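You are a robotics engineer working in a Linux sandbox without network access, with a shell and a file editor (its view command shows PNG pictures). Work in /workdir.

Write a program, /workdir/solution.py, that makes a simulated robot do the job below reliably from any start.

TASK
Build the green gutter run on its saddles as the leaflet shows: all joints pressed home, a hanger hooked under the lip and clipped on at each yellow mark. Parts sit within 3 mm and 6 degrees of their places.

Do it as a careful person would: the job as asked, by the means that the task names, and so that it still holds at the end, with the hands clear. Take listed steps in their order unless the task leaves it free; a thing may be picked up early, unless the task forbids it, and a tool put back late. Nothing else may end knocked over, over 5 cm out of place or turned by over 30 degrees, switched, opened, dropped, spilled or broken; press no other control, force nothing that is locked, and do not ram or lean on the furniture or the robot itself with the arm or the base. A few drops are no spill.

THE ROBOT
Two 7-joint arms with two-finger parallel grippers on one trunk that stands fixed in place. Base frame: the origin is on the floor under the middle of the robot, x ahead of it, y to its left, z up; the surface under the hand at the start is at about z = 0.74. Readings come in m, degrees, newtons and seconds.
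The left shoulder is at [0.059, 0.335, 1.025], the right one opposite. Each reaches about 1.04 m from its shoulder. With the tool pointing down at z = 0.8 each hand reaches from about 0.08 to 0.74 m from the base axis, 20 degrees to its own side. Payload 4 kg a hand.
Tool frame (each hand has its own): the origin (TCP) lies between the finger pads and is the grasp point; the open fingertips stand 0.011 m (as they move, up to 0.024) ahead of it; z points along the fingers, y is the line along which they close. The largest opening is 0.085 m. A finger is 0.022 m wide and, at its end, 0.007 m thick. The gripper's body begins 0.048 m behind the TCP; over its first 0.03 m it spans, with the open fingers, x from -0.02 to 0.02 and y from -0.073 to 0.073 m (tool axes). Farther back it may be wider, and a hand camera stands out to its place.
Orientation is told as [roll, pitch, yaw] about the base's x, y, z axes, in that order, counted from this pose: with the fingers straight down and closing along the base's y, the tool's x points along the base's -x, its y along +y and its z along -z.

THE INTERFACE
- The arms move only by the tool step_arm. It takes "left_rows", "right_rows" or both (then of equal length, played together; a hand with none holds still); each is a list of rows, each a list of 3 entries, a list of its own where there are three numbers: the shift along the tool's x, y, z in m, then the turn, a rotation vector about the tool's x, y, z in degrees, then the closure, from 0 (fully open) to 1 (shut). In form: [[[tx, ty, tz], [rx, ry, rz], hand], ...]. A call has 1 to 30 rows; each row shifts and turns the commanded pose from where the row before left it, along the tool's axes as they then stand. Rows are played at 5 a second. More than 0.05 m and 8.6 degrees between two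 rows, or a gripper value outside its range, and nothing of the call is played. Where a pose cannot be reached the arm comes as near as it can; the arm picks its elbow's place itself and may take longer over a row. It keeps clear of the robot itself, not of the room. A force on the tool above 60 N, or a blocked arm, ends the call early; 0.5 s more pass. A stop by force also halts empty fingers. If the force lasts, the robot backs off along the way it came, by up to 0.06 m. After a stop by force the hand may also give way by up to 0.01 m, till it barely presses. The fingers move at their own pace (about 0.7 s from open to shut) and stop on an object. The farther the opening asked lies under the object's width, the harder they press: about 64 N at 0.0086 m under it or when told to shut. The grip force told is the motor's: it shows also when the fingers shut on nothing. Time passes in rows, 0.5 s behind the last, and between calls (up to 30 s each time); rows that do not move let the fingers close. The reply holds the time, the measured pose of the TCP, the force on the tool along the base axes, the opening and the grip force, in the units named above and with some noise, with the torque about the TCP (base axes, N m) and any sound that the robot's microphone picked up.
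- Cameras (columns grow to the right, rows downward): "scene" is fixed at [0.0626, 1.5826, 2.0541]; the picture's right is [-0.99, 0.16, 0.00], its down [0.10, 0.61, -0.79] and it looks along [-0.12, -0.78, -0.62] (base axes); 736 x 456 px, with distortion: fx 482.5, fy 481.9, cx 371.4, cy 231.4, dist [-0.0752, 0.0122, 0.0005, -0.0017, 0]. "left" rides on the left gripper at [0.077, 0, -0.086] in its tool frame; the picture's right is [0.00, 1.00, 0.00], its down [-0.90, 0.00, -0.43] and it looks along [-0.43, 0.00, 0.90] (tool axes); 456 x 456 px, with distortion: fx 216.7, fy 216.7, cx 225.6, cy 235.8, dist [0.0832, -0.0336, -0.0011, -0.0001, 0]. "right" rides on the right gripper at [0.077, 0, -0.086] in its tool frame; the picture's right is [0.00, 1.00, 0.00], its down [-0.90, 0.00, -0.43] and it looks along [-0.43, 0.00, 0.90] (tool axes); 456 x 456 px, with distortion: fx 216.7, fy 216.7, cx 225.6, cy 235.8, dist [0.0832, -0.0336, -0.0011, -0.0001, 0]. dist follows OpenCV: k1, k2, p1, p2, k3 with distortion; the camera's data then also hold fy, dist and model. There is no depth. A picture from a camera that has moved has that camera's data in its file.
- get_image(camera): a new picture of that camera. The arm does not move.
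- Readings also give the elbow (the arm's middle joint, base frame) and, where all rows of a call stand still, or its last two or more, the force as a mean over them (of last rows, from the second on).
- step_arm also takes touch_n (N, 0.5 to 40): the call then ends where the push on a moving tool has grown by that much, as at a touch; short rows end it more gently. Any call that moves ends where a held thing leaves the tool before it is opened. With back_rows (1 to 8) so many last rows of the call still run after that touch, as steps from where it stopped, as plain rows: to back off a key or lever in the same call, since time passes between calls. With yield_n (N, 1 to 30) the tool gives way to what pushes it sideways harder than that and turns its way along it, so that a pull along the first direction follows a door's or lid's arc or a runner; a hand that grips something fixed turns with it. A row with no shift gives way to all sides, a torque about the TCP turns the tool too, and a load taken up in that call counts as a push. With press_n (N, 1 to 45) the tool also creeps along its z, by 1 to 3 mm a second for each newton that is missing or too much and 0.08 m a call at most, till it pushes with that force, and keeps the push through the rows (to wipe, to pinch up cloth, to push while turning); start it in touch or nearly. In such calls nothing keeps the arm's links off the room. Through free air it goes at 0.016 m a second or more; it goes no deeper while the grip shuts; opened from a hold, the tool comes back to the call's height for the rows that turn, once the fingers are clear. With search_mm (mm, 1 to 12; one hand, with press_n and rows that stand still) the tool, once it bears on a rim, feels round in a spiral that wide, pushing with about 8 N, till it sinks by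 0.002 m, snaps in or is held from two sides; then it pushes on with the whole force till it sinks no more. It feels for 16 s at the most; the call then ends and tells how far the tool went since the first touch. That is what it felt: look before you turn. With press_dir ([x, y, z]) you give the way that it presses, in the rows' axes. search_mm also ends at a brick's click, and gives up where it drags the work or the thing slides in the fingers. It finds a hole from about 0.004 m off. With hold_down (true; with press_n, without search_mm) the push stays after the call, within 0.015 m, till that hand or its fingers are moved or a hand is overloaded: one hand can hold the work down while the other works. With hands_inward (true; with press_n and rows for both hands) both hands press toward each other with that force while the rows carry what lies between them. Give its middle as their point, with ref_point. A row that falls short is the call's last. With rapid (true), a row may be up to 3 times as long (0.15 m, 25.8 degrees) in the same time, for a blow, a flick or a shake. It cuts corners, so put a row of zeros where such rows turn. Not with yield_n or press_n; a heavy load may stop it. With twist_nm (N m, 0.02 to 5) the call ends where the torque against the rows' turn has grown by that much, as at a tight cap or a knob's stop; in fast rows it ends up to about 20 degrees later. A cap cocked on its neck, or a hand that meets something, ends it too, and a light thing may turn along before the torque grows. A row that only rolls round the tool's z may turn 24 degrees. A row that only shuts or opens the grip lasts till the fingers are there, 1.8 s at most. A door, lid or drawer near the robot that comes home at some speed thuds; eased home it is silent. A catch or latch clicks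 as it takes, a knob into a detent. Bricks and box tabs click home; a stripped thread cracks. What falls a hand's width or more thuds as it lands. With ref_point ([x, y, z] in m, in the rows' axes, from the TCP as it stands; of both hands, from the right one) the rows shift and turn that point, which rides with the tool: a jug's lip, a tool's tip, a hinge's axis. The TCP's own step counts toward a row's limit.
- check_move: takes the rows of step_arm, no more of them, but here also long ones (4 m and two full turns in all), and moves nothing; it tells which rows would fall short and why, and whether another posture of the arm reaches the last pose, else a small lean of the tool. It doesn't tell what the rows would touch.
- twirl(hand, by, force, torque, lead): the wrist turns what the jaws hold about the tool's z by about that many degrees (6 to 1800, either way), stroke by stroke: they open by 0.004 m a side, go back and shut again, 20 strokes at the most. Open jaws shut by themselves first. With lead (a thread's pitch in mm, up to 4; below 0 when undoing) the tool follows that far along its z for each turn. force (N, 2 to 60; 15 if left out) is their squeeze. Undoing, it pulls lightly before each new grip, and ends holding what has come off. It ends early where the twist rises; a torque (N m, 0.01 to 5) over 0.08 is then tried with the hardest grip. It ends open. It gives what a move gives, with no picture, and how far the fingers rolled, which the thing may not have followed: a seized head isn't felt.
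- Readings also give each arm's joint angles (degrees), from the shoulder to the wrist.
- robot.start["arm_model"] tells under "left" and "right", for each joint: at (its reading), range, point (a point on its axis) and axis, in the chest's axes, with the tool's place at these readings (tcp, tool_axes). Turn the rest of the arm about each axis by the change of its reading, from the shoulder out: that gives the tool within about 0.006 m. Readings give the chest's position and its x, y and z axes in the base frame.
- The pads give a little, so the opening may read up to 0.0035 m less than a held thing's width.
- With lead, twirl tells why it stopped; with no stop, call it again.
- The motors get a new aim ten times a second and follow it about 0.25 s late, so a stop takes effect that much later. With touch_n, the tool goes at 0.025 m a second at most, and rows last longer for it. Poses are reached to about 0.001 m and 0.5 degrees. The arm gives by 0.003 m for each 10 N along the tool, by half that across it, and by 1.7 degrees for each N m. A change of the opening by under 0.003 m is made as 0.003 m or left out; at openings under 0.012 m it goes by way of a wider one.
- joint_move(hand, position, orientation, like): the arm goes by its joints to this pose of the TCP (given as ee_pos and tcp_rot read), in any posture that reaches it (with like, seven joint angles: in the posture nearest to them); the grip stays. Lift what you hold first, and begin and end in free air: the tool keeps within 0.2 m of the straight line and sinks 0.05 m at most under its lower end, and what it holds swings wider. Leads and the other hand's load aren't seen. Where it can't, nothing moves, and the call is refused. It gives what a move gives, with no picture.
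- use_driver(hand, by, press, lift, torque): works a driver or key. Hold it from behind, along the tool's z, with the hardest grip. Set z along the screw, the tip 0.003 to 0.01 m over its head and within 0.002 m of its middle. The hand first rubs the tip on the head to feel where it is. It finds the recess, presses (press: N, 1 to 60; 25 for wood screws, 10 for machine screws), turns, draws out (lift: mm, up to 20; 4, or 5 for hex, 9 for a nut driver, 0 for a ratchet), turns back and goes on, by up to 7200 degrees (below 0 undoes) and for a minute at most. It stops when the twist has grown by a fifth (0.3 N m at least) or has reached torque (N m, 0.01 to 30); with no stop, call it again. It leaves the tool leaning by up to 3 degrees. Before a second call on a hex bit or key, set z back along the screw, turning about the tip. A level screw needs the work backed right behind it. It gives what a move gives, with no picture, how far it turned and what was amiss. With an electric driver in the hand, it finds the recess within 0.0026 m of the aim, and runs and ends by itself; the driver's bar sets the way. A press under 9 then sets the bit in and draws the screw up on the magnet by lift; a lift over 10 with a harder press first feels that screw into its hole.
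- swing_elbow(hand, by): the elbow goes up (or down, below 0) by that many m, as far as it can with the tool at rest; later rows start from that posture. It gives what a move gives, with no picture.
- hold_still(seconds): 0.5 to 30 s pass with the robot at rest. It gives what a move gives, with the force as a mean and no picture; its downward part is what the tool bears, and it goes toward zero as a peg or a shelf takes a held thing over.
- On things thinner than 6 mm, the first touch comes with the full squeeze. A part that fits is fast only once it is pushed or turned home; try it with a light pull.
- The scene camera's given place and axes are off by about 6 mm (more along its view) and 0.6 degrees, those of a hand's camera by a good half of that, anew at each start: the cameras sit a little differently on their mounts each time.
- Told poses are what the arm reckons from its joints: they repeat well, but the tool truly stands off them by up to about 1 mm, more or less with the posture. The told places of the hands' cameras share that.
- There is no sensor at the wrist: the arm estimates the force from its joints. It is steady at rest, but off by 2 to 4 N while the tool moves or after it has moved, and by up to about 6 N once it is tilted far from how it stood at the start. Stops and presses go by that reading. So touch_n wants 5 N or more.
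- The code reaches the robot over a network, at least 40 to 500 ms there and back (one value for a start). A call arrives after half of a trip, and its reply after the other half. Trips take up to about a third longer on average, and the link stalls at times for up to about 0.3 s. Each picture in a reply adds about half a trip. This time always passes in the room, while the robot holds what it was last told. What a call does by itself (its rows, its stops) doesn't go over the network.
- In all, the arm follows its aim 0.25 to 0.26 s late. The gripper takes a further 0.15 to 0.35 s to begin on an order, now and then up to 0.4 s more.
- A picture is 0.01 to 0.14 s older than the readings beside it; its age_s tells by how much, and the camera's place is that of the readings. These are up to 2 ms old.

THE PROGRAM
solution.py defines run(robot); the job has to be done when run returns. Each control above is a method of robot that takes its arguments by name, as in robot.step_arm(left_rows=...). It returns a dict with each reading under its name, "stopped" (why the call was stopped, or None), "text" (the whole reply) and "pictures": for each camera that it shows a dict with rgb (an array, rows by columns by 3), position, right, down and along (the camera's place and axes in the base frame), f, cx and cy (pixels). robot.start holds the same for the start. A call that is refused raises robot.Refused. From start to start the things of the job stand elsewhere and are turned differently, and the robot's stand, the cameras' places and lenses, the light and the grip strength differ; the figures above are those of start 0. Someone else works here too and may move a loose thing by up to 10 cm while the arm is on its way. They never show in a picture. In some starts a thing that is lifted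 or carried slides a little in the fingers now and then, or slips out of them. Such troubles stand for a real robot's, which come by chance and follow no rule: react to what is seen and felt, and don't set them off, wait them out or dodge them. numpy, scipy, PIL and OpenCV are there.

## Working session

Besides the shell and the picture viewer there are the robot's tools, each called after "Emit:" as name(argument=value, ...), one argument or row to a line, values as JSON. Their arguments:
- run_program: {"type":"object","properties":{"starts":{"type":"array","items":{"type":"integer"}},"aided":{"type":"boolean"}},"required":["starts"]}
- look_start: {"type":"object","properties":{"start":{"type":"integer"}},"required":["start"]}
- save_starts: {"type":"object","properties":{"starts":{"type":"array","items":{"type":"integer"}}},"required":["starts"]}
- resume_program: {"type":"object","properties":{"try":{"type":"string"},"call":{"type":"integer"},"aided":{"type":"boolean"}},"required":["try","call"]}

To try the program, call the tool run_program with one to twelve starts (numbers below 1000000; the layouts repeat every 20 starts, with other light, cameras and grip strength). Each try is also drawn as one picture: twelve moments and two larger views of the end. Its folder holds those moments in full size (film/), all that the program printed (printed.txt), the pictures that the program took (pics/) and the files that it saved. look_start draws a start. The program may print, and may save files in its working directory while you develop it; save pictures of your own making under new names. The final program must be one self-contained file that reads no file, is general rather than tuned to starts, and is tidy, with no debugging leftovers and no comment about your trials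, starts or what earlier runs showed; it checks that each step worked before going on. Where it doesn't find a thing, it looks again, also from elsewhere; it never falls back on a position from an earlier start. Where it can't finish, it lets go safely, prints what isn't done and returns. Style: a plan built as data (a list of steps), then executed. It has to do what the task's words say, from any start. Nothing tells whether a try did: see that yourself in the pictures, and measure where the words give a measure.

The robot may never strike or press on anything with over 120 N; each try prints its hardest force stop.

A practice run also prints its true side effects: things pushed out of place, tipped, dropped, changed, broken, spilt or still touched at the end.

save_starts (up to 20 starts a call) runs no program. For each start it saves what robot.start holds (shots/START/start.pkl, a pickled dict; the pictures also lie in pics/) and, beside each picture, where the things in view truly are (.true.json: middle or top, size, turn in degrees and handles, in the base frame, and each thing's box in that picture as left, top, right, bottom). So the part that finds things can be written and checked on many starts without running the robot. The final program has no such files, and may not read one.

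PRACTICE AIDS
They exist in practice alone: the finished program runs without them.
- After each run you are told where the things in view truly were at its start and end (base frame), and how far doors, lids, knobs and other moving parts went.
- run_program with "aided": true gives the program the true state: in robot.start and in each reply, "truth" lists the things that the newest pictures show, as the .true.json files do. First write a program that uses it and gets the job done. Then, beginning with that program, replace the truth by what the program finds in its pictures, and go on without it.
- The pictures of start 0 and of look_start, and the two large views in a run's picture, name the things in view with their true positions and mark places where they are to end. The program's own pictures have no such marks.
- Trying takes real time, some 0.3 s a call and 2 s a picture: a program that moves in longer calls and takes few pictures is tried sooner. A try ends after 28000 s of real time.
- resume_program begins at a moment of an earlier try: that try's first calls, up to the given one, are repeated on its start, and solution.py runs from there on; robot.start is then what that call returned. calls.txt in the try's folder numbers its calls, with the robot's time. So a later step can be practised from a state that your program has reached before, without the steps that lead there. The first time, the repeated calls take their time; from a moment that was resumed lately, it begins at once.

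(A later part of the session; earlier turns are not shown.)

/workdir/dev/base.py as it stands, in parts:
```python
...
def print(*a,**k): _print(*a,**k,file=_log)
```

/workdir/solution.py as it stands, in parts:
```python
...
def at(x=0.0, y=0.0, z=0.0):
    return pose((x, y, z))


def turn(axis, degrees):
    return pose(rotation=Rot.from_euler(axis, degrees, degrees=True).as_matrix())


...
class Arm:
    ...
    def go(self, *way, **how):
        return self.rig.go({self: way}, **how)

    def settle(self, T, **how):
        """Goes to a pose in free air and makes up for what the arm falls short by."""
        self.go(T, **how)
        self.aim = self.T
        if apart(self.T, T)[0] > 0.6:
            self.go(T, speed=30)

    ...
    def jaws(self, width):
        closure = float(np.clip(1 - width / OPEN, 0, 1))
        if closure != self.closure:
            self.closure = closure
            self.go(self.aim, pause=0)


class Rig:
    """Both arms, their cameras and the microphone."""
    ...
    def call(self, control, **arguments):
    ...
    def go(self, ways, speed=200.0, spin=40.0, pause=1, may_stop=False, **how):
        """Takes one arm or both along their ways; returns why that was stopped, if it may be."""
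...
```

Emit:
run_program(
  starts=[200,201,202,207],
)

```text
start 200: the program ran to its end; ended at 655 s after 254 calls; force stops 0; side effects: none; picture: runs/063_start200/film.png
truly, at the start (base frame, m): long green gutter middle [0.52, 0.1, 0.833], turned -90.0 degrees; hidden hanger middle [0.357, 0.09, 0.773], turned -90.0 degrees; hidden hanger middle [0.332, 0.026, 0.773], turned -89.0 degrees; hidden hanger middle [0.357, -0.06, 0.773], turned -90.0 degrees; wire leaf strainer middle [0.341, 0.386, 0.789], turned -112.0 degrees; green slip joiner middle [0.357, -0.156, 0.799], turned 0.0 degrees; short green gutter middle [0.357, -0.33, 0.797], turned 0.0 degrees; green left-hand end cap middle [0.522, 0.368, 0.8], turned -180.0 degrees; green right-hand end cap middle [0.522, -0.365, 0.8], turned 0.0 degrees; drop outlet middle [0.301, 0.18, 0.768], turned 64.0 degrees; gutter kit board middle [0.45, 0.0, 0.768], turned -90.0 degrees
truly, at the end (base frame, m): long green gutter middle [0.594, 0.1, 0.82], turned -142.0 degrees; hidden hanger middle [0.359, 0.077, 0.773], turned -91.0 degrees; hidden hanger middle [0.334, 0.013, 0.773], turned -90.0 degrees; hidden hanger middle [0.358, -0.073, 0.773], turned -91.0 degrees; wire leaf strainer middle [0.346, 0.373, 0.789], turned -112.0 degrees; green slip joiner middle [0.358, -0.157, 0.799], turned 0.0 degrees; short green gutter middle [0.355, -0.343, 0.797], turned -1.0 degrees; green left-hand end cap middle [0.527, 0.353, 0.8], turned 179.0 degrees; green right-hand end cap middle [0.52, -0.38, 0.8], turned -1.0 degrees; drop outlet middle [0.304, 0.168, 0.768], turned 63.0 degrees; clip middle [0.423, 0.076, 0.774], turned to -6.0 degrees (shut -6.0, open 25.0);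 clip middle [0.397, 0.013, 0.774], turned to -6.0 degrees (shut -6.0, open 25.0); clip middle [0.421, -0.074, 0.774], turned to -6.0 degrees (shut -6.0, open 25.0); gutter kit board middle [0.451, -0.014, 0.768], turned -91.0 degrees; orange crew t-shirt middle [0.783, -0.302, 0.784], its own corners (two of the hem, then the upper outer ends) [[0.877, -0.294, 0.743], [0.773, -0.321, 0.742], [0.864, -0.173, 0.752], [0.852, -0.362, 0.741]], the middle of its top edge [0.673, -0.27, 0.744], 12% lying open; gutter leaflet middle [0.848, 0.158, 0.873], turned -102.0 degrees
truly, parts that move: clip turns from -6 (shut) to 25 (open) degrees: -6 at the start, -6 to -6 on the way, -6 at the end; clip turns from -6 (shut) to 25 (open) degrees: -6 at the start, -6 to -6 on the way, -6 at the end; clip turns from -6 (shut) to 25 (open) degrees: -6 at the start, -6 to -6 on the way, -6 at the end; clip turns from -6 (shut) to 25 (open) degrees: -6 at the start, -6 to -6 on the way, -6 at the end; clip turns from -6 (shut) to 25 (open) degrees: -6 at the start, -6 to -6 on the way, -6 at the end; clip turns from -6 (shut) to 25 (open) degrees: -6 at the start, -6 to -6 on the way, -6 at the end; clip turns from -6 (shut) to 25 (open) degrees: -6 at the start, -6 to -6 on the way, -6 at the end; clip turns from -6 (shut) to 25 (open) degrees: -6 at the start, -6 to -6 on the way, -6 at the end
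press the joiner onto the long gutter: a joint has come apart
press the joiner onto the long gutter: the joiner does not snap
press the joiner onto the long gutter: the run is not seen on its saddles
press the joiner onto the long gutter: the run is not seen on its saddles
press the joiner onto the long gutter: the run is not seen on its saddles
not done: press the joiner onto the long gutter; press the short gutter into the joiner; find the yellow marks; hook and clip on hanger 1; hook and clip on hanger 2; hook and clip on hanger 3; press the outlet into its hole; set the strainer into the outlet; press on the left cap; press on the right cap; set the run in its place on the saddles

start 201: the program ran to its end; ended at 653 s after 356 calls; force stops 0; side effects: none; picture: runs/063_start201/film.png
truly, at the start (base frame, m): long green gutter middle [0.57, 0.2, 0.833], turned -90.0 degrees; hidden hanger middle [0.373, 0.203, 0.773], turned -107.0 degrees; hidden hanger middle [0.407, 0.115, 0.773], turned -90.0 degrees; hidden hanger middle [0.388, 0.031, 0.773], turned -112.0 degrees; wire leaf strainer middle [0.41, 0.39, 0.789], turned 90.0 degrees; green slip joiner middle [0.407, -0.056, 0.799], turned 0.0 degrees; short green gutter middle [0.407, -0.23, 0.797], turned 0.0 degrees; green left-hand end cap middle [0.572, 0.468, 0.8], turned -180.0 degrees; green right-hand end cap middle [0.572, -0.265, 0.8], turned 0.0 degrees; drop outlet middle [0.416, 0.312, 0.768], turned 71.0 degrees; gutter kit board middle [0.5, 0.1, 0.768], turned -90.0 degrees
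truly, at the end (base frame, m): long green gutter middle [0.571, 0.2, 0.833], turned -90.0 degrees; hidden hanger middle [0.574, 0.314, 0.871], turned -90.0 degrees; hidden hanger middle [0.574, 0.126, 0.871], turned -90.0 degrees; hidden hanger middle [0.574, -0.066, 0.87], turned -90.0 degrees; wire leaf strainer middle [0.593, 0.22, 0.81], turned 91.0 degrees; green slip joiner middle [0.571, 0.038, 0.831], turned 0.0 degrees; short green gutter middle [0.571, -0.058, 0.833], turned 0.0 degrees; green left-hand end cap middle [0.571, 0.355, 0.831], turned 180.0 degrees; green right-hand end cap middle [0.571, -0.148, 0.831], turned 0.0 degrees; drop outlet middle [0.593, 0.22, 0.777], turned 53.0 degrees; clip middle [0.638, 0.314, 0.872], turned to -3.9 degrees (shut -6.0, open 25.0); clip middle [0.637, -0.066, 0.871], turned to -1.8 degrees (shut -6.0, open 25.0); clip middle [0.638, 0.125, 0.872], turned to -3.9 degrees (shut -6.0, open 25.0); gutter kit board middle [0.5, 0.1, 0.768], turned -90.0 degrees; gutter leaflet middle [0.848, 0.221, 0.873], turned -78.0 degrees; orange crew t-shirt middle [0.833, -0.202, 0.784], its own corners (two of the hem, then the upper outer ends) [[0.927, -0.194, 0.743], [0.823, -0.221, 0.742], [0.914, -0.073, 0.752], [0.902, -0.262, 0.741]], the middle of its top edge [0.723, -0.17, 0.744], 12% lying open
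truly, parts that move: clip turns from -6 (shut) to 25 (open) degrees: -6 at the start, -6 to -1.7 on the way, -1.8 at the end; clip turns from -6 (shut) to 25 (open) degrees: -6 at the start, -6 to -6 on the way, -6 at the end; clip turns from -6 (shut) to 25 (open) degrees: -6 at the start, -6 to -6 on the way, -6 at the end; clip turns from -6 (shut) to 25 (open) degrees: -6 at the start, -6 to -6 on the way, -6 at the end; clip turns from -6 (shut) to 25 (open) degrees: -6 at the start, -6 to -6 on the way, -6 at the end; clip turns from -6 (shut) to 25 (open) degrees: -6 at the start, -6 to -6 on the way, -6 at the end; clip turns from -6 (shut) to 25 (open) degrees: -6 at the start, -6 to -6 on the way, -6 at the end; clip turns from -6 (shut) to 25 (open) degrees: -6 at the start, -6 to -6 on the way, -6 at the end
the gutter run is built

start 202: the program ran to its end; ended at 646 s after 361 calls; force stops 0; side effects: none; picture: runs/063_start202/film.png
truly, at the start (base frame, m): long green gutter middle [0.67, 0.05, 0.833], turned -90.0 degrees; hidden hanger middle [0.507, 0.04, 0.773], turned -90.0 degrees; hidden hanger middle [0.507, -0.035, 0.773], turned -90.0 degrees; hidden hanger middle [0.507, -0.11, 0.773], turned -90.0 degrees; wire leaf strainer middle [0.482, 0.338, 0.789], turned -93.0 degrees; green slip joiner middle [0.507, -0.206, 0.799], turned 0.0 degrees; short green gutter middle [0.507, -0.38, 0.797], turned 0.0 degrees; green left-hand end cap middle [0.672, 0.318, 0.8], turned -180.0 degrees; green right-hand end cap middle [0.672, -0.415, 0.8], turned 0.0 degrees; drop outlet middle [0.58, 0.152, 0.768], turned 6.0 degrees; gutter kit board middle [0.6, -0.05, 0.768], turned -90.0 degrees
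truly, at the end (base frame, m): long green gutter middle [0.671, 0.049, 0.833], turned -90.0 degrees; hidden hanger middle [0.674, 0.164, 0.871], turned -90.0 degrees; hidden hanger middle [0.674, -0.024, 0.871], turned -90.0 degrees; hidden hanger middle [0.673, -0.216, 0.87], turned -90.0 degrees; wire leaf strainer middle [0.691, 0.07, 0.81], turned -94.0 degrees; green slip joiner middle [0.671, -0.112, 0.831], turned 0.0 degrees; short green gutter middle [0.671, -0.208, 0.833], turned 0.0 degrees; green left-hand end cap middle [0.671, 0.205, 0.831], turned 180.0 degrees; green right-hand end cap middle [0.671, -0.298, 0.831], turned 0.0 degrees; drop outlet middle [0.692, 0.069, 0.777], turned 9.0 degrees; clip middle [0.737, 0.164, 0.872], turned to -3.9 degrees (shut -6.0, open 25.0); clip middle [0.737, -0.216, 0.871], turned to -1.5 degrees (shut -6.0, open 25.0); clip middle [0.737, -0.024, 0.872], turned to -3.9 degrees (shut -6.0, open 25.0); gutter kit board middle [0.6, -0.05, 0.768], turned -90.0 degrees; orange crew t-shirt middle [0.933, -0.352, 0.784], its own corners (two of the hem, then the upper outer ends) [[1.027, -0.344, 0.743], [0.923, -0.371, 0.742], [1.014, -0.223, 0.752], [1.002, -0.412, 0.741]], the middle of its top edge [0.823, -0.32, 0.744], 12% lying open; gutter leaflet middle [1.001, 0.057, 0.873], turned -111.0 degrees
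truly, parts that move: clip turns from -6 (shut) to 25 (open) degrees: -6 at the start, -6 to -6 on the way, -6 at the end; clip turns from -6 (shut) to 25 (open) degrees: -6 at the start, -6 to -6 on the way, -6 at the end; clip turns from -6 (shut) to 25 (open) degrees: -6 at the start, -6 to -6 on the way, -6 at the end; clip turns from -6 (shut) to 25 (open) degrees: -6 at the start, -6 to 2.4 on the way, -1.5 at the end; clip turns from -6 (shut) to 25 (open) degrees: -6 at the start, -6 to -6 on the way, -6 at the end; clip turns from -6 (shut) to 25 (open) degrees: -6 at the start, -6 to -6 on the way, -6 at the end; clip turns from -6 (shut) to 25 (open) degrees: -6 at the start, -6 to -6 on the way, -6 at the end; clip turns from -6 (shut) to 25 (open) degrees: -6 at the start, -6 to -6 on the way, -6 at the end
the gutter run is built

start 207: the program ran to its end; ended at 582 s after 345 calls; force stops 0; side effects: none; picture: runs/063_start207/film.png
truly, at the start (base frame, m): long green gutter middle [0.52, 0.25, 0.833], turned -90.0 degrees; hidden hanger middle [0.357, 0.24, 0.773], turned -90.0 degrees; hidden hanger middle [0.357, 0.165, 0.773], turned -90.0 degrees; hidden hanger middle [0.357, 0.09, 0.773], turned -90.0 degrees; wire leaf strainer middle [0.346, 0.547, 0.789], turned 92.0 degrees; green slip joiner middle [0.357, -0.006, 0.799], turned 0.0 degrees; short green gutter middle [0.357, -0.18, 0.797], turned 0.0 degrees; green left-hand end cap middle [0.522, 0.518, 0.8], turned -180.0 degrees; green right-hand end cap middle [0.522, -0.215, 0.8], turned 0.0 degrees; drop outlet middle [0.354, 0.314, 0.768], turned 157.0 degrees; gutter kit board middle [0.45, 0.15, 0.768], turned -90.0 degrees
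truly, at the end (base frame, m): long green gutter middle [0.52, 0.25, 0.833], turned -90.0 degrees; hidden hanger middle [0.523, 0.364, 0.871], turned -90.0 degrees; hidden hanger middle [0.523, 0.174, 0.871], turned -90.0 degrees; hidden hanger middle [0.523, -0.016, 0.87], turned -90.0 degrees; wire leaf strainer middle [0.541, 0.269, 0.81], turned 94.0 degrees; green slip joiner middle [0.52, 0.088, 0.831], turned 0.0 degrees; short green gutter middle [0.52, -0.008, 0.833], turned 0.0 degrees; green left-hand end cap middle [0.52, 0.405, 0.831], turned 180.0 degrees; green right-hand end cap middle [0.52, -0.098, 0.831], turned 0.0 degrees; drop outlet middle [0.542, 0.27, 0.777], turned -159.0 degrees; clip middle [0.587, 0.364, 0.872], turned to -3.9 degrees (shut -6.0, open 25.0); clip middle [0.587, -0.016, 0.871], turned to -1.9 degrees (shut -6.0, open 25.0); clip middle [0.587, 0.174, 0.872], turned to -3.9 degrees (shut -6.0, open 25.0); gutter kit board middle [0.45, 0.15, 0.768], turned -90.0 degrees; orange crew t-shirt middle [0.783, -0.152, 0.784], its own corners (two of the hem, then the upper outer ends) [[0.877, -0.144, 0.743], [0.773, -0.171, 0.742], [0.864, -0.023, 0.752], [0.852, -0.212, 0.741]], the middle of its top edge [0.673, -0.12, 0.744], 12% lying open; gutter leaflet middle [0.871, 0.326, 0.873], turned -101.0 degrees
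truly, parts that move: clip turns from -6 (shut) to 25 (open) degrees: -6 at the start, -6 to -6 on the way, -6 at the end; clip turns from -6 (shut) to 25 (open) degrees: -6 at the start, -6 to -6 on the way, -6 at the end; clip turns from -6 (shut) to 25 (open) degrees: -6 at the start, -6 to -6 on the way, -6 at the end; clip turns from -6 (shut) to 25 (open) degrees: -6 at the start, -6 to -6 on the way, -6 at the end; clip turns from -6 (shut) to 25 (open) degrees: -6 at the start, -6 to -6 on the way, -6 at the end; clip turns from -6 (shut) to 25 (open) degrees: -6 at the start, -6 to -6 on the way, -6 at the end; clip turns from -6 (shut) to 25 (open) degrees: -6 at the start, -6 to -6 on the way, -6 at the end; clip turns from -6 (shut) to 25 (open) degrees: -6 at the start, -6 to 1.1 on the way, -1.9 at the end
the gutter run is built
```

```bash
cd /workdir; ls runs/063_start200 runs/063_start200/film; ls runs/063_start200/pics | grep png | tr '\n' ' '; awk '{printf "%s:%s:%s ", $1,$2,substr($4,1,4)}' runs/063_start200/calls.txt | cut -c1-3500
```

```text
runs/063_start200:
calls.txt
film
film.png
pics
printed.txt
solution.py

runs/063_start200/film:
00_0s.png
01_38s.png
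02_97s.png
03_116s.png
04_141s.png
05_168s.png
06_248s.png
07_301s.png
08_364s.png
09_444s.png
10_566s.png
11_655s.png
000_left.png 000_right.png 000_scene.png 006_left.png 007_right.png 010_left.png 011_right.png 013_left.png 014_right.png 017_left.png 018_right.png 020_left.png 021_right.png 024_left.png 025_right.png 027_left.png 028_right.png 032_right.png 038_right.png 040_left.png 046_right.png 076_left.png 077_right.png 079_left.png 080_right.png 082_left.png 083_right.png 086_left.png 087_right.png 090_right.png 093_right.png 095_right.png 097_right.png 100_left.png 102_left.png 104_left.png 106_left.png 110_left.png 112_left.png 115_left.png 117_left.png 121_right.png 123_right.png 125_right.png 128_right.png 132_right.png 134_right.png 136_right.png 138_right.png 141_right.png 144_left.png 146_left.png 148_left.png 150_left.png 154_left.png 156_left.png 158_left.png 160_left.png 164_right.png 166_right.png 168_right.png 170_right.png 174_right.png 181_right.png 190_right.png 192_right.png 194_right.png 196_right.png 199_right.png 204_right.png 206_left.png 210_right.png 269_left.png 270_right.png 272_left.png 273_right.png 277_left.png 278_right.png 280_left.png 281_right.png 284_left.png 285_right.png 287_left.png 288_right.png 1:10.0:join 2:18.7:join 3:20.7:step 4:20.9:get_ 5:21.1:get_ 6:38.2:step 7:38.4:get_ 8:38.6:get_ 9:42.5:step 10:42.7:get_ 11:42.9:get_ 12:47.1:step 13:47.2:get_ 14:47.4:get_ 15:50.4:step 16:50.5:get_ 17:50.8:get_ 18:55.0:step 19:55.1:get_ 20:55.3:get_ 21:59.7:step 22:59.9:get_ 23:60.1:get_ 24:96.6:step 25:96.7:get_ 26:99.1:step 27:100.2:step 28:102.7:step 29:104.1:step 30:104.2:get_ 31:107.5:step 32:107.7:get_ 33:110.1:step 34:112.1:step 35:116.4:step 36:116.6:get_ 37:117.8:step 38:119.2:step 39:122.3:step 40:124.9:step 41:126.4:step 42:127.8:step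 43:129.3:step 44:130.7:step 45:132.2:step 46:133.6:step 47:134.8:step 48:136.3:step 49:137.6:step 50:138.8:step 51:140.7:step 52:143.7:step 53:144.7:step 54:145.8:step 55:147.2:step 56:148.9:step 57:150.5:step 58:152.0:step 59:153.4:step 60:157.9:step 61:158.0:get_ 62:158.2:get_ 63:160.9:step 64:161.0:get_ 65:161.3:get_ 66:165.0:step 67:165.1:get_ 68:165.3:get_ 69:167.9:step 70:168.0:get_ 71:168.2:get_ 72:172.4:step 73:176.3:step 74:176.4:get_ 75:180.9:step 76:181.1:get_ 77:183.5:step 78:183.7:get_ 79:187.9:step 80:188.0:get_ 81:206.8:step 82:207.0:get_ 83:211.2:step 84:211.3:get_ 85:213.5:step 86:213.7:get_ 87:217.3:step 88:217.4:get_ 89:234.7:step 90:240.9:step 91:241.0:get_ 92:245.5:step 93:245.6:get_ 94:248.2:step 95:248.3:get_ 96:252.2:step 97:252.3:get_ 98:268.6:step 99:272.8:step 100:272.9:get_ 101:277.3:step 102:277.5:get_ 103:280.0:step 104:280.1:get_ 105:284.1:step 106:284.2:get_ 107:298.3:chec 108:300.8:step 109:301.0:get_ 110:308.0:step 111:308.1:get_ 112:312.5:step 113:312.7:get_ 114:315.1:step 115:315.3:get_ 116:318.9:step 117:319.0:get_ 118:337.1:step 119:337.2:get_ 120:341.4:step 121:341.6:get_ 122:343.9:step 123:344.1:get_ 124:347.7:step 125:347.8:get_ 126:363.7:step 127:369.7:step 128:369.8:get_ 129:374.3:step 130:374.4:get_ 131:377.0:step 132:377.1:get_ 133:380.9:step 134:381.1:get_ 135:396.9:step 136:401.0:step 137:401.2:get_ 138:405.6:step 139:405.8:get_ 140:408.2:step 141:408.4:get_ 142:412.0:step 143:412.1:get_ 144:421.1:chec 145:427.5:step 146:427.6:get_ 147:429.4:step 148:430.5:step 149:433.0:step 150:434.4:step 151:437.9:step 152:438.9:step 153:439.1:get_ 154:444.3:step 155:447.7:step 156:448.7:step 157:450.0:step 158:451.8:step 159:453.9:step 160:455.8:step 161:455.9:get_ 162:460.4:step 163:460.5:get_ 164:462.9:step 165:463.1:get_ 166:466.7:step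 167:466.8:get_ 168:479.6:step 169:479.7:get_ 170:481.8:step 171:482.8:step 172:485.4:step 173:486.8:step 174:486.9:get_ 175:492.2:step 176:492.3:get_ 177:494.7:step 178:496.8:step 179:500.3:step 180:500.4:get_ 181:501.7:step 182:503.4:step 183:506.4:step 184:508.6:step 185:512.3:step 186:514.5:step 187:518.4:step 188:520.6:step 189:524.3:step 190:526.5:step 191:530.2:step 192:532.5:step 193:536.1:step 194:538.3:step 195:542.2:step 196:543.2:step 197:545.9:step 198:547.3:step 199:548.6:step 200:550.0:step 201:551.5:step 202:552.9:step 203:554.2:step 204:555.6:step 205:556.9:step 206:558.3:step 207:559.8:step 208:561.2:step 209:562.7:step 210:564.1:step 211:565.6:step 212:567.0:step 213:568.3:step 214:569.7:step 215:571.1:step 216:572.6:step 217:574.0:step 218:575.5:step 219:577.0:step 220:578.4:step 221:580.1:step 222:586.8:step 223:593.4:step 224:600.1:step 225:606.8:step 226:608.5:step 227:609.9:step 228:614.0:step 229:617.3:step 230:618.4:step 231:619.6:step 232:621.5:step 233:623.1:step 234:627.6:step 235:627.7:get_ 236:628.0:get_ 237:630.5:step 238:630.6:get_ 239:630.8:get_ 240:635.0:step 241:637.4:step 242:637.5:get_ 243:
```

View /workdir/runs/063_start200/film.png

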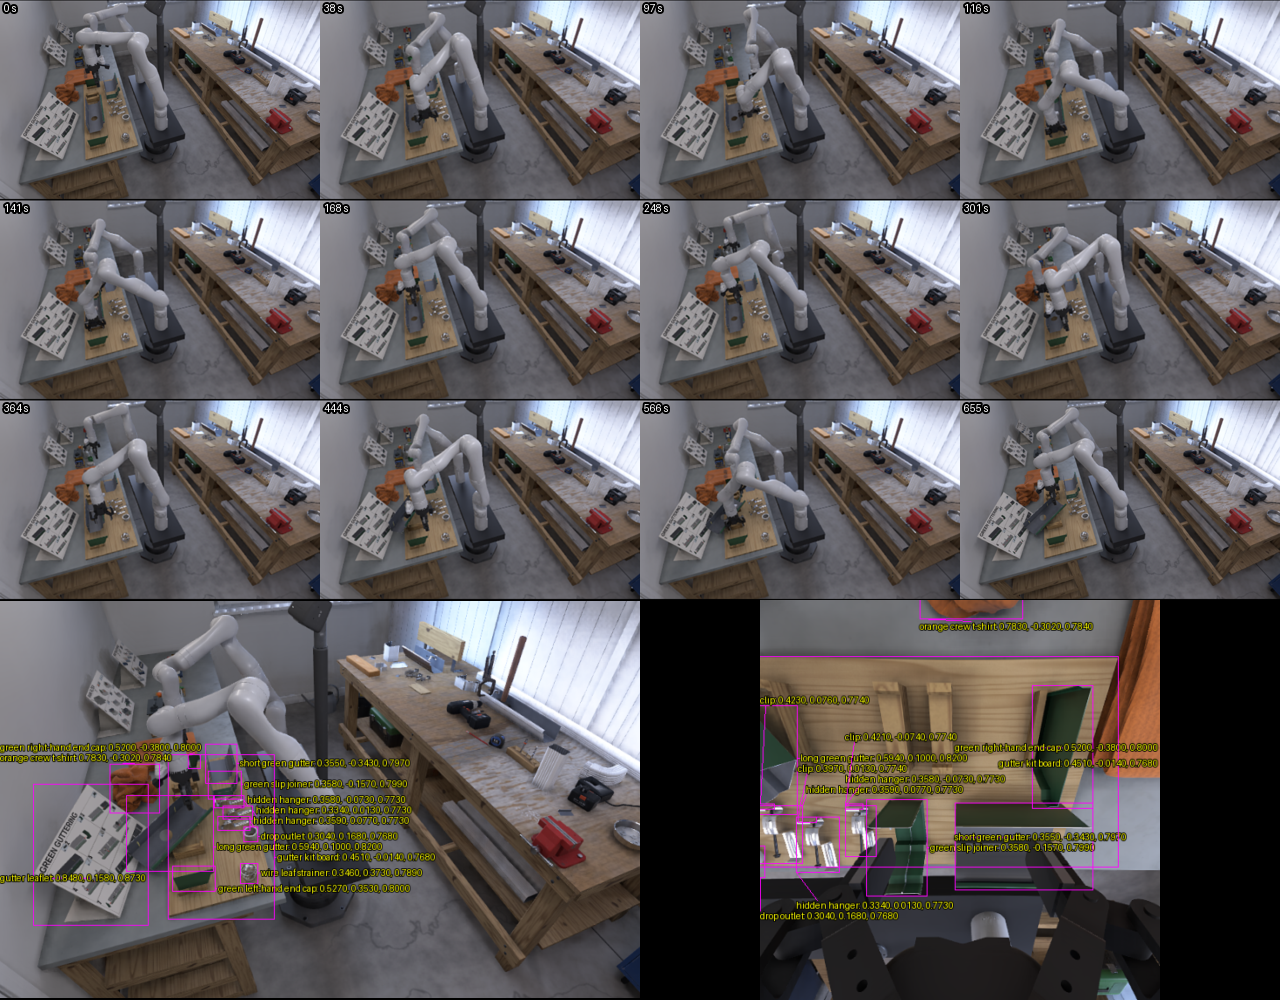

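```bash
cd /workdir; cat > /tmp/x.py <<'E'
def run(robot):
    s=robot.start
    print({k:s[k] for k in ('right_ee_pos','right_tcp_rot','right_wrist_force','right_torque','right_gripper_width','right_grasp_force','left_ee_pos')})
    def show():
        for cam in ('right',):
            r=robot.get_image(camera=cam)
            print([(t['name'][:12],t['centre'],t.get('yaw'),t.get('tilt')) for t in r['truth'] if 'joiner' in t['name'] or 'long' in t['name']])
    show()
    r=robot.hold_still(seconds=3); print([l for l in r['text'].split('\n') if 'heard' in l],r['right_wrist_force'],r['right_torque'])
    r=robot.step_arm(right_rows=[[[0,0,0],[0,0,0],1-18/85]]); print([l for l in r['text'].split('\n') if 'heard' in l],r['right_wrist_force'],r['right_torque'],r['right_gripper_width'])
    show()
E
(cat src/a_base.py; cat /tmp/x.py) > solution.py
```

```text
(no output)
```

Emit:
resume_program(
  try="063_start200",
  call=54,
  aided=true,
)

```text
start 200: the program ran to its end; ended at 151 s after 4 calls; force stops 0; side effects: none; picture: runs/064_start200/film.png
truly, at the start (base frame, m): long green gutter middle [0.52, 0.1, 0.833], turned -90.0 degrees; hidden hanger middle [0.357, 0.09, 0.773], turned -90.0 degrees; hidden hanger middle [0.332, 0.026, 0.773], turned -89.0 degrees; hidden hanger middle [0.357, -0.06, 0.773], turned -90.0 degrees; wire leaf strainer middle [0.341, 0.386, 0.789], turned -112.0 degrees; green slip joiner middle [0.357, -0.156, 0.799], turned 0.0 degrees; short green gutter middle [0.357, -0.33, 0.797], turned 0.0 degrees; green left-hand end cap middle [0.522, 0.368, 0.8], turned -180.0 degrees; green right-hand end cap middle [0.522, -0.365, 0.8], turned 0.0 degrees; drop outlet middle [0.301, 0.18, 0.768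], turned 64.0 degrees; gutter kit board middle [0.45, 0.0, 0.768], turned -90.0 degrees
truly, at the end (base frame, m): long green gutter middle [0.521, 0.099, 0.833], turned -90.0 degrees; hidden hanger middle [0.357, 0.09, 0.773], turned -90.0 degrees; hidden hanger middle [0.332, 0.026, 0.773], turned -89.0 degrees; hidden hanger middle [0.357, -0.06, 0.773], turned -90.0 degrees; wire leaf strainer middle [0.341, 0.386, 0.789], turned -112.0 degrees; green slip joiner middle [0.52, -0.062, 0.799], turned -1.0 degrees; short green gutter middle [0.357, -0.33, 0.797], turned 0.0 degrees; green left-hand end cap middle [0.522, 0.367, 0.8], turned -180.0 degrees; green right-hand end cap middle [0.522, -0.365, 0.8], turned 0.0 degrees; drop outlet middle [0.301, 0.18, 0.768], turned 64.0 degrees; clip middle [0.42, -0.06, 0.774], turned to -6.0 degrees (shut -6.0, open 25.0); gutter kit board middle [0.45, 0.0, 0.768], turned -90.0 degrees; clip middle [0.395, 0.027, 0.774], turned to -6.0 degrees (shut -6.0, open 25.0); clip middle [0.42, 0.09, 0.774], turned to -6.0 degrees (shut -6.0, open 25.0); gutter leaflet middle [0.819, 0.168, 0.873], turned -105.0 degrees; orange crew t-shirt middle [0.783, -0.302, 0.784], its own corners (two of the hem, then the upper outer ends) [[0.877, -0.294, 0.743], [0.773, -0.321, 0.742], [0.864, -0.173, 0.752], [0.852, -0.362, 0.741]], the middle of its top edge [0.673, -0.27, 0.744], 12% lying open
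truly, parts that move: clip turns from -6 (shut) to 25 (open) degrees: -6 at the start, -6 to -6 on the way, -6 at the end; clip turns from -6 (shut) to 25 (open) degrees: -6 at the start, -6 to -6 on the way, -6 at the end; clip turns from -6 (shut) to 25 (open) degrees: -6 at the start, -6 to -6 on the way, -6 at the end
{'right_ee_pos': [0.455, -0.0751, 0.8791], 'right_tcp_rot': [-0.3, -0.3, -89.8], 'right_wrist_force': [1.6, 0.6, -2.2], 'right_torque': [-0.34, 0.01, -0.09], 'right_gripper_width': 0.0019, 'right_grasp_force': 51.6, 'left_ee_pos': [0.5284, 0.2908, 0.7811]}
[('long green g', [0.52, 0.099, 0.835], -90.0, 1), ('green slip j', [0.52, -0.062, 0.831], 0.0, 91)]
[] [2.3, 0.8, -2.7] [-0.52, 0.06, -0.15]
['heard: pop'] [0.4, -0.7, -0.6] [0.07, 0.14, 0.05] 0.018
[('long green g', [0.521, 0.099, 0.833], -90.0, 0), ('green slip j', [0.52, -0.062, 0.799], -1.0, 90)]
```

```bash
cd /workdir; cat > /tmp/x.py <<'E'
def run(robot):
    rig=Rig(robot); R=rig.right; R.closure=1.0
    def show(tag):
        rig.call('hold_still',seconds=1); n=rig.now
        r=robot.get_image(camera='right')
        print(tag,n['right_wrist_force'],n['right_torque'],round(n['right_ee_pos'][2]*1000-788,1),n['right_tcp_rot'][0],[(t['centre'][2],t.get('tilt')) for t in r['truth'] if 'joiner' in t['name'] or 'long' in t['name']],rig.pops)
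    def rolled(T,dz,a): return at(*T[:3,3])@at(z=dz)@turn('x',a)@at(*-T[:3,3])@T
    try:
        T=R.T
        R.go(rolled(T,0,-2),speed=10,spin=3); show('roll-2')
        R.jaws(18); show('open')
        for dz,a in ((0,-3),(-2,0),(-2,-2),(1,0),(2,0),(3,0),(2,-2),(4,-2),(0,1.2),(1,1.5),(2,2)):
            R.settle(T); R.jaws(0); R.go(rolled(T,dz,a),speed=10,spin=3); show(f'{dz} {a}'); R.jaws(18)
    except Trouble as t: print(t)
E
(cat src/[a-f]_*.py | grep -v first_views; cat /tmp/x.py) > solution.py
```

```text
(no output)
```

Emit:
resume_program(
  try="063_start200",
  call=54,
  aided=true,
)

```text
start 200: the program ran to its end; ended at 151 s after 4 calls; force stops 0; side effects: none; picture: runs/065_start200/film.png
truly, at the start (base frame, m): long green gutter middle [0.52, 0.1, 0.833], turned -90.0 degrees; hidden hanger middle [0.357, 0.09, 0.773], turned -90.0 degrees; hidden hanger middle [0.332, 0.026, 0.773], turned -89.0 degrees; hidden hanger middle [0.357, -0.06, 0.773], turned -90.0 degrees; wire leaf strainer middle [0.341, 0.386, 0.789], turned -112.0 degrees; green slip joiner middle [0.357, -0.156, 0.799], turned 0.0 degrees; short green gutter middle [0.357, -0.33, 0.797], turned 0.0 degrees; green left-hand end cap middle [0.522, 0.368, 0.8], turned -180.0 degrees; green right-hand end cap middle [0.522, -0.365, 0.8], turned 0.0 degrees; drop outlet middle [0.301, 0.18, 0.768], turned 64.0 degrees; gutter kit board middle [0.45, 0.0, 0.768], turned -90.0 degrees
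truly, at the end (base frame, m): long green gutter middle [0.52, 0.099, 0.833], turned -90.0 degrees; hidden hanger middle [0.357, 0.09, 0.773], turned -90.0 degrees; hidden hanger middle [0.332, 0.026, 0.773], turned -89.0 degrees; hidden hanger middle [0.357, -0.06, 0.773], turned -90.0 degrees; wire leaf strainer middle [0.341, 0.386, 0.789], turned -112.0 degrees; green slip joiner middle [0.521, -0.062, 0.799], turned -1.0 degrees; short green gutter middle [0.357, -0.33, 0.797], turned 0.0 degrees; green left-hand end cap middle [0.522, 0.367, 0.8], turned -180.0 degrees; green right-hand end cap middle [0.522, -0.365, 0.8], turned 0.0 degrees; drop outlet middle [0.301, 0.18, 0.768], turned 64.0 degrees; clip middle [0.42, -0.06, 0.774], turned to -6.0 degrees (shut -6.0, open 25.0); gutter kit board middle [0.45, 0.0, 0.768], turned -90.0 degrees; clip middle [0.395, 0.027, 0.774], turned to -6.0 degrees (shut -6.0, open 25.0); gutter leaflet middle [0.819, 0.168, 0.873], turned -105.0 degrees; orange crew t-shirt middle [0.783, -0.302, 0.784], its own corners (two of the hem, then the upper outer ends) [[0.877, -0.294, 0.743], [0.773, -0.321, 0.742], [0.864, -0.173, 0.752], [0.852, -0.362, 0.741]], the middle of its top edge [0.673, -0.27, 0.744], 12% lying open
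truly, parts that move: clip turns from -6 (shut) to 25 (open) degrees: -6 at the start, -6 to -6 on the way, -6 at the end; clip turns from -6 (shut) to 25 (open) degrees: -6 at the start, -6 to -6 on the way, -6 at the end
roll-2 [0.3, -1.9, 0.5] [0.81, 0.0, 0.01] 92.9 0.0 [(0.834, 0), (0.833, 90)] 0
a joint has come apart
```

```bash
cd /workdir; cat > /tmp/x.py <<'E'
def run(robot):
    rig=Rig(robot); R=rig.right; R.closure=1.0
    def show(tag):
        rig.call('hold_still',seconds=1); n=rig.now
        r=robot.get_image(camera='right')
        print(tag,n['right_wrist_force'],n['right_torque'],round(n['right_ee_pos'][2]*1000-788,1),n['right_tcp_rot'],[(t['centre'][2],t.get('tilt')) for t in r['truth'] if 'joiner' in t['name'] or 'long' in t['name']],rig.pops)
    def rolled(T,dz,a): return at(*T[:3,3])@at(z=dz)@turn('x',a)@at(*-T[:3,3])@T
    try:
        T=R.T
        R.go(rolled(T,-1,-1),speed=10,spin=3); show('-1 -1')
        R.go(rolled(T,-2,-1.2),speed=10,spin=3); show('-2 -1.2')
        R.jaws(18); show('open')
        for dz,a in ((0,0),(-1,-1),(-2,-1),(-3,-2),(-2,0),(0,-1),(1,0),(2,0),(3,0)):
            R.settle(T); R.jaws(0); R.go(rolled(T,dz,a),speed=10,spin=3); show(f'{dz} {a}'); R.jaws(18)
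    except Trouble as t: print(t)
E
(cat src/[a-f]_*.py | grep -v first_views; cat /tmp/x.py) > solution.py
```

```text
(no output)
```

Emit:
resume_program(
  try="063_start200",
  call=54,
  aided=true,
)

```text
start 200: the program ran to its end; ended at 153 s after 7 calls; force stops 0; side effects: none; picture: runs/066_start200/film.png
truly, at the start (base frame, m): long green gutter middle [0.52, 0.1, 0.833], turned -90.0 degrees; hidden hanger middle [0.357, 0.09, 0.773], turned -90.0 degrees; hidden hanger middle [0.332, 0.026, 0.773], turned -89.0 degrees; hidden hanger middle [0.357, -0.06, 0.773], turned -90.0 degrees; wire leaf strainer middle [0.341, 0.386, 0.789], turned -112.0 degrees; green slip joiner middle [0.357, -0.156, 0.799], turned 0.0 degrees; short green gutter middle [0.357, -0.33, 0.797], turned 0.0 degrees; green left-hand end cap middle [0.522, 0.368, 0.8], turned -180.0 degrees; green right-hand end cap middle [0.522, -0.365, 0.8], turned 0.0 degrees; drop outlet middle [0.301, 0.18, 0.768], turned 64.0 degrees; gutter kit board middle [0.45, 0.0, 0.768], turned -90.0 degrees
truly, at the end (base frame, m): long green gutter middle [0.52, 0.099, 0.833], turned -90.0 degrees; hidden hanger middle [0.357, 0.09, 0.773], turned -90.0 degrees; hidden hanger middle [0.332, 0.026, 0.773], turned -89.0 degrees; hidden hanger middle [0.357, -0.06, 0.773], turned -90.0 degrees; wire leaf strainer middle [0.341, 0.386, 0.789], turned -112.0 degrees; green slip joiner middle [0.52, -0.062, 0.799], turned 0.0 degrees; short green gutter middle [0.357, -0.33, 0.797], turned 0.0 degrees; green left-hand end cap middle [0.522, 0.367, 0.8], turned -180.0 degrees; green right-hand end cap middle [0.522, -0.365, 0.8], turned 0.0 degrees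; drop outlet middle [0.301, 0.18, 0.768], turned 64.0 degrees; clip middle [0.42, -0.06, 0.774], turned to -6.0 degrees (shut -6.0, open 25.0); gutter kit board middle [0.45, 0.0, 0.768], turned -90.0 degrees; clip middle [0.395, 0.027, 0.774], turned to -6.0 degrees (shut -6.0, open 25.0); gutter leaflet middle [0.819, 0.168, 0.873], turned -105.0 degrees; orange crew t-shirt middle [0.783, -0.302, 0.784], its own corners (two of the hem, then the upper outer ends) [[0.877, -0.294, 0.743], [0.773, -0.321, 0.742], [0.864, -0.173, 0.752], [0.852, -0.362, 0.741]], the middle of its top edge [0.673, -0.27, 0.744], 12% lying open
truly, parts that move: clip turns from -6 (shut) to 25 (open) degrees: -6 at the start, -6 to -6 on the way, -6 at the end; clip turns from -6 (shut) to 25 (open) degrees: -6 at the start, -6 to -6 on the way, -6 at the end
-1 -1 [1.5, -0.5, -0.2] [-0.15, 0.12, -0.11] 91.0 [-0.2, -0.9, -89.8] [(0.833, 0), (0.831, 90)] 0
-2 -1.2 [0.6, -0.5, 2.2] [0.02, 0.1, -0.03] 90.9 [-0.1, -0.9, -89.9] [(0.833, 0), (0.831, 90)] 0
a joint has come apart
```

```bash
cd /workdir && ls && ls src dev && cat build.sh && wc -l src/*.py && cat /tmp/x.py
```

```text
__pycache__
build.sh
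dev
pics
runs
shots
solution.py
src
start0
tab.py
tab.txt
tab2.py
dev:
base.py
c1.py
core.py
crop.py
dbg.py
e1.py
e10.py
e11.py
e12.py
e13.py
e14.py
e15.py
e16.py
e17.py
e18.py
e19.py
e2.py
e20.py
e21.py
e22.py
e23.py
e24.py
e25.py
e26.py
e27.py
e28.py
e29.py
e3.py
e30.py
e31.py
e32.py
e33.py
e4.py
e5.py
e6.py
e7.py
e8.py
e9.py
ed.py
fix7.pkl
hang.py
hooks.py
lg.sh
lib.py
m1.py
m2.py
m3.py
mkres.sh
mont.py
moves.py
off.py
opt.py
plane.py
reseek.py
resurvey.py
snaps.py
src_049
src_052
src_055
src_058
src_062
sv.py
t1.py
t2.py
t3.py
t4.py
t5.py
t6.py
t7.py
t8.py
t9.py
tl.py
vis.py
woods.py
x1.py

src:
a_base.py
b_shapes.py
c_camera.py
d_fit.py
e_search.py
f_robot.py
g_parts.py
h_bench.py
i_hands.py
j_steps.py
#!/bin/bash
cd /workdir
if [ "$1" = final ]; then cat src/[a-y]_*.py | grep -v "# DEV" > solution.py
else (cat src/[a-y]_*.py; echo "STEPS_LOGGED='survey find_board read_marks centre_run take seek squeeze press_down relay recover put_down free_up hold inspect set_down'.split()"; cat dev/hooks.py; [ -n "$1" ] && cat $1) > solution.py; fi
python3 -m py_compile solution.py
   89 src/a_base.py
  160 src/b_shapes.py
  141 src/c_camera.py
  235 src/d_fit.py
   88 src/e_search.py
  210 src/f_robot.py
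  103 src/g_parts.py
  258 src/h_bench.py
  257 src/i_hands.py
  424 src/j_steps.py
 1965 total
def run(robot):
    rig=Rig(robot); R=rig.right; R.closure=1.0
    def show(tag):
        rig.call('hold_still',seconds=1); n=rig.now
        r=robot.get_image(camera='right')
        print(tag,n['right_wrist_force'],n['right_torque'],round(n['right_ee_pos'][2]*1000-788,1),n['right_tcp_rot'],[(t['centre'][2],t.get('tilt')) for t in r['truth'] if 'joiner' in t['name'] or 'long' in t['name']],rig.pops)
    def rolled(T,dz,a): return at(*T[:3,3])@at(z=dz)@turn('x',a)@at(*-T[:3,3])@T
    try:
        T=R.T
        R.go(rolled(T,-1,-1),speed=10,spin=3); show('-1 -1')
        R.go(rolled(T,-2,-1.2),speed=10,spin=3); show('-2 -1.2')
        R.jaws(18); show('open')
        for dz,a in ((0,0),(-1,-1),(-2,-1),(-3,-2),(-2,0),(0,-1),(1,0),(2,0),(3,0)):
            R.settle(T); R.jaws(0); R.go(rolled(T,dz,a),speed=10,spin=3); show(f'{dz} {a}'); R.jaws(18)
    except Trouble as t: print(t)
```

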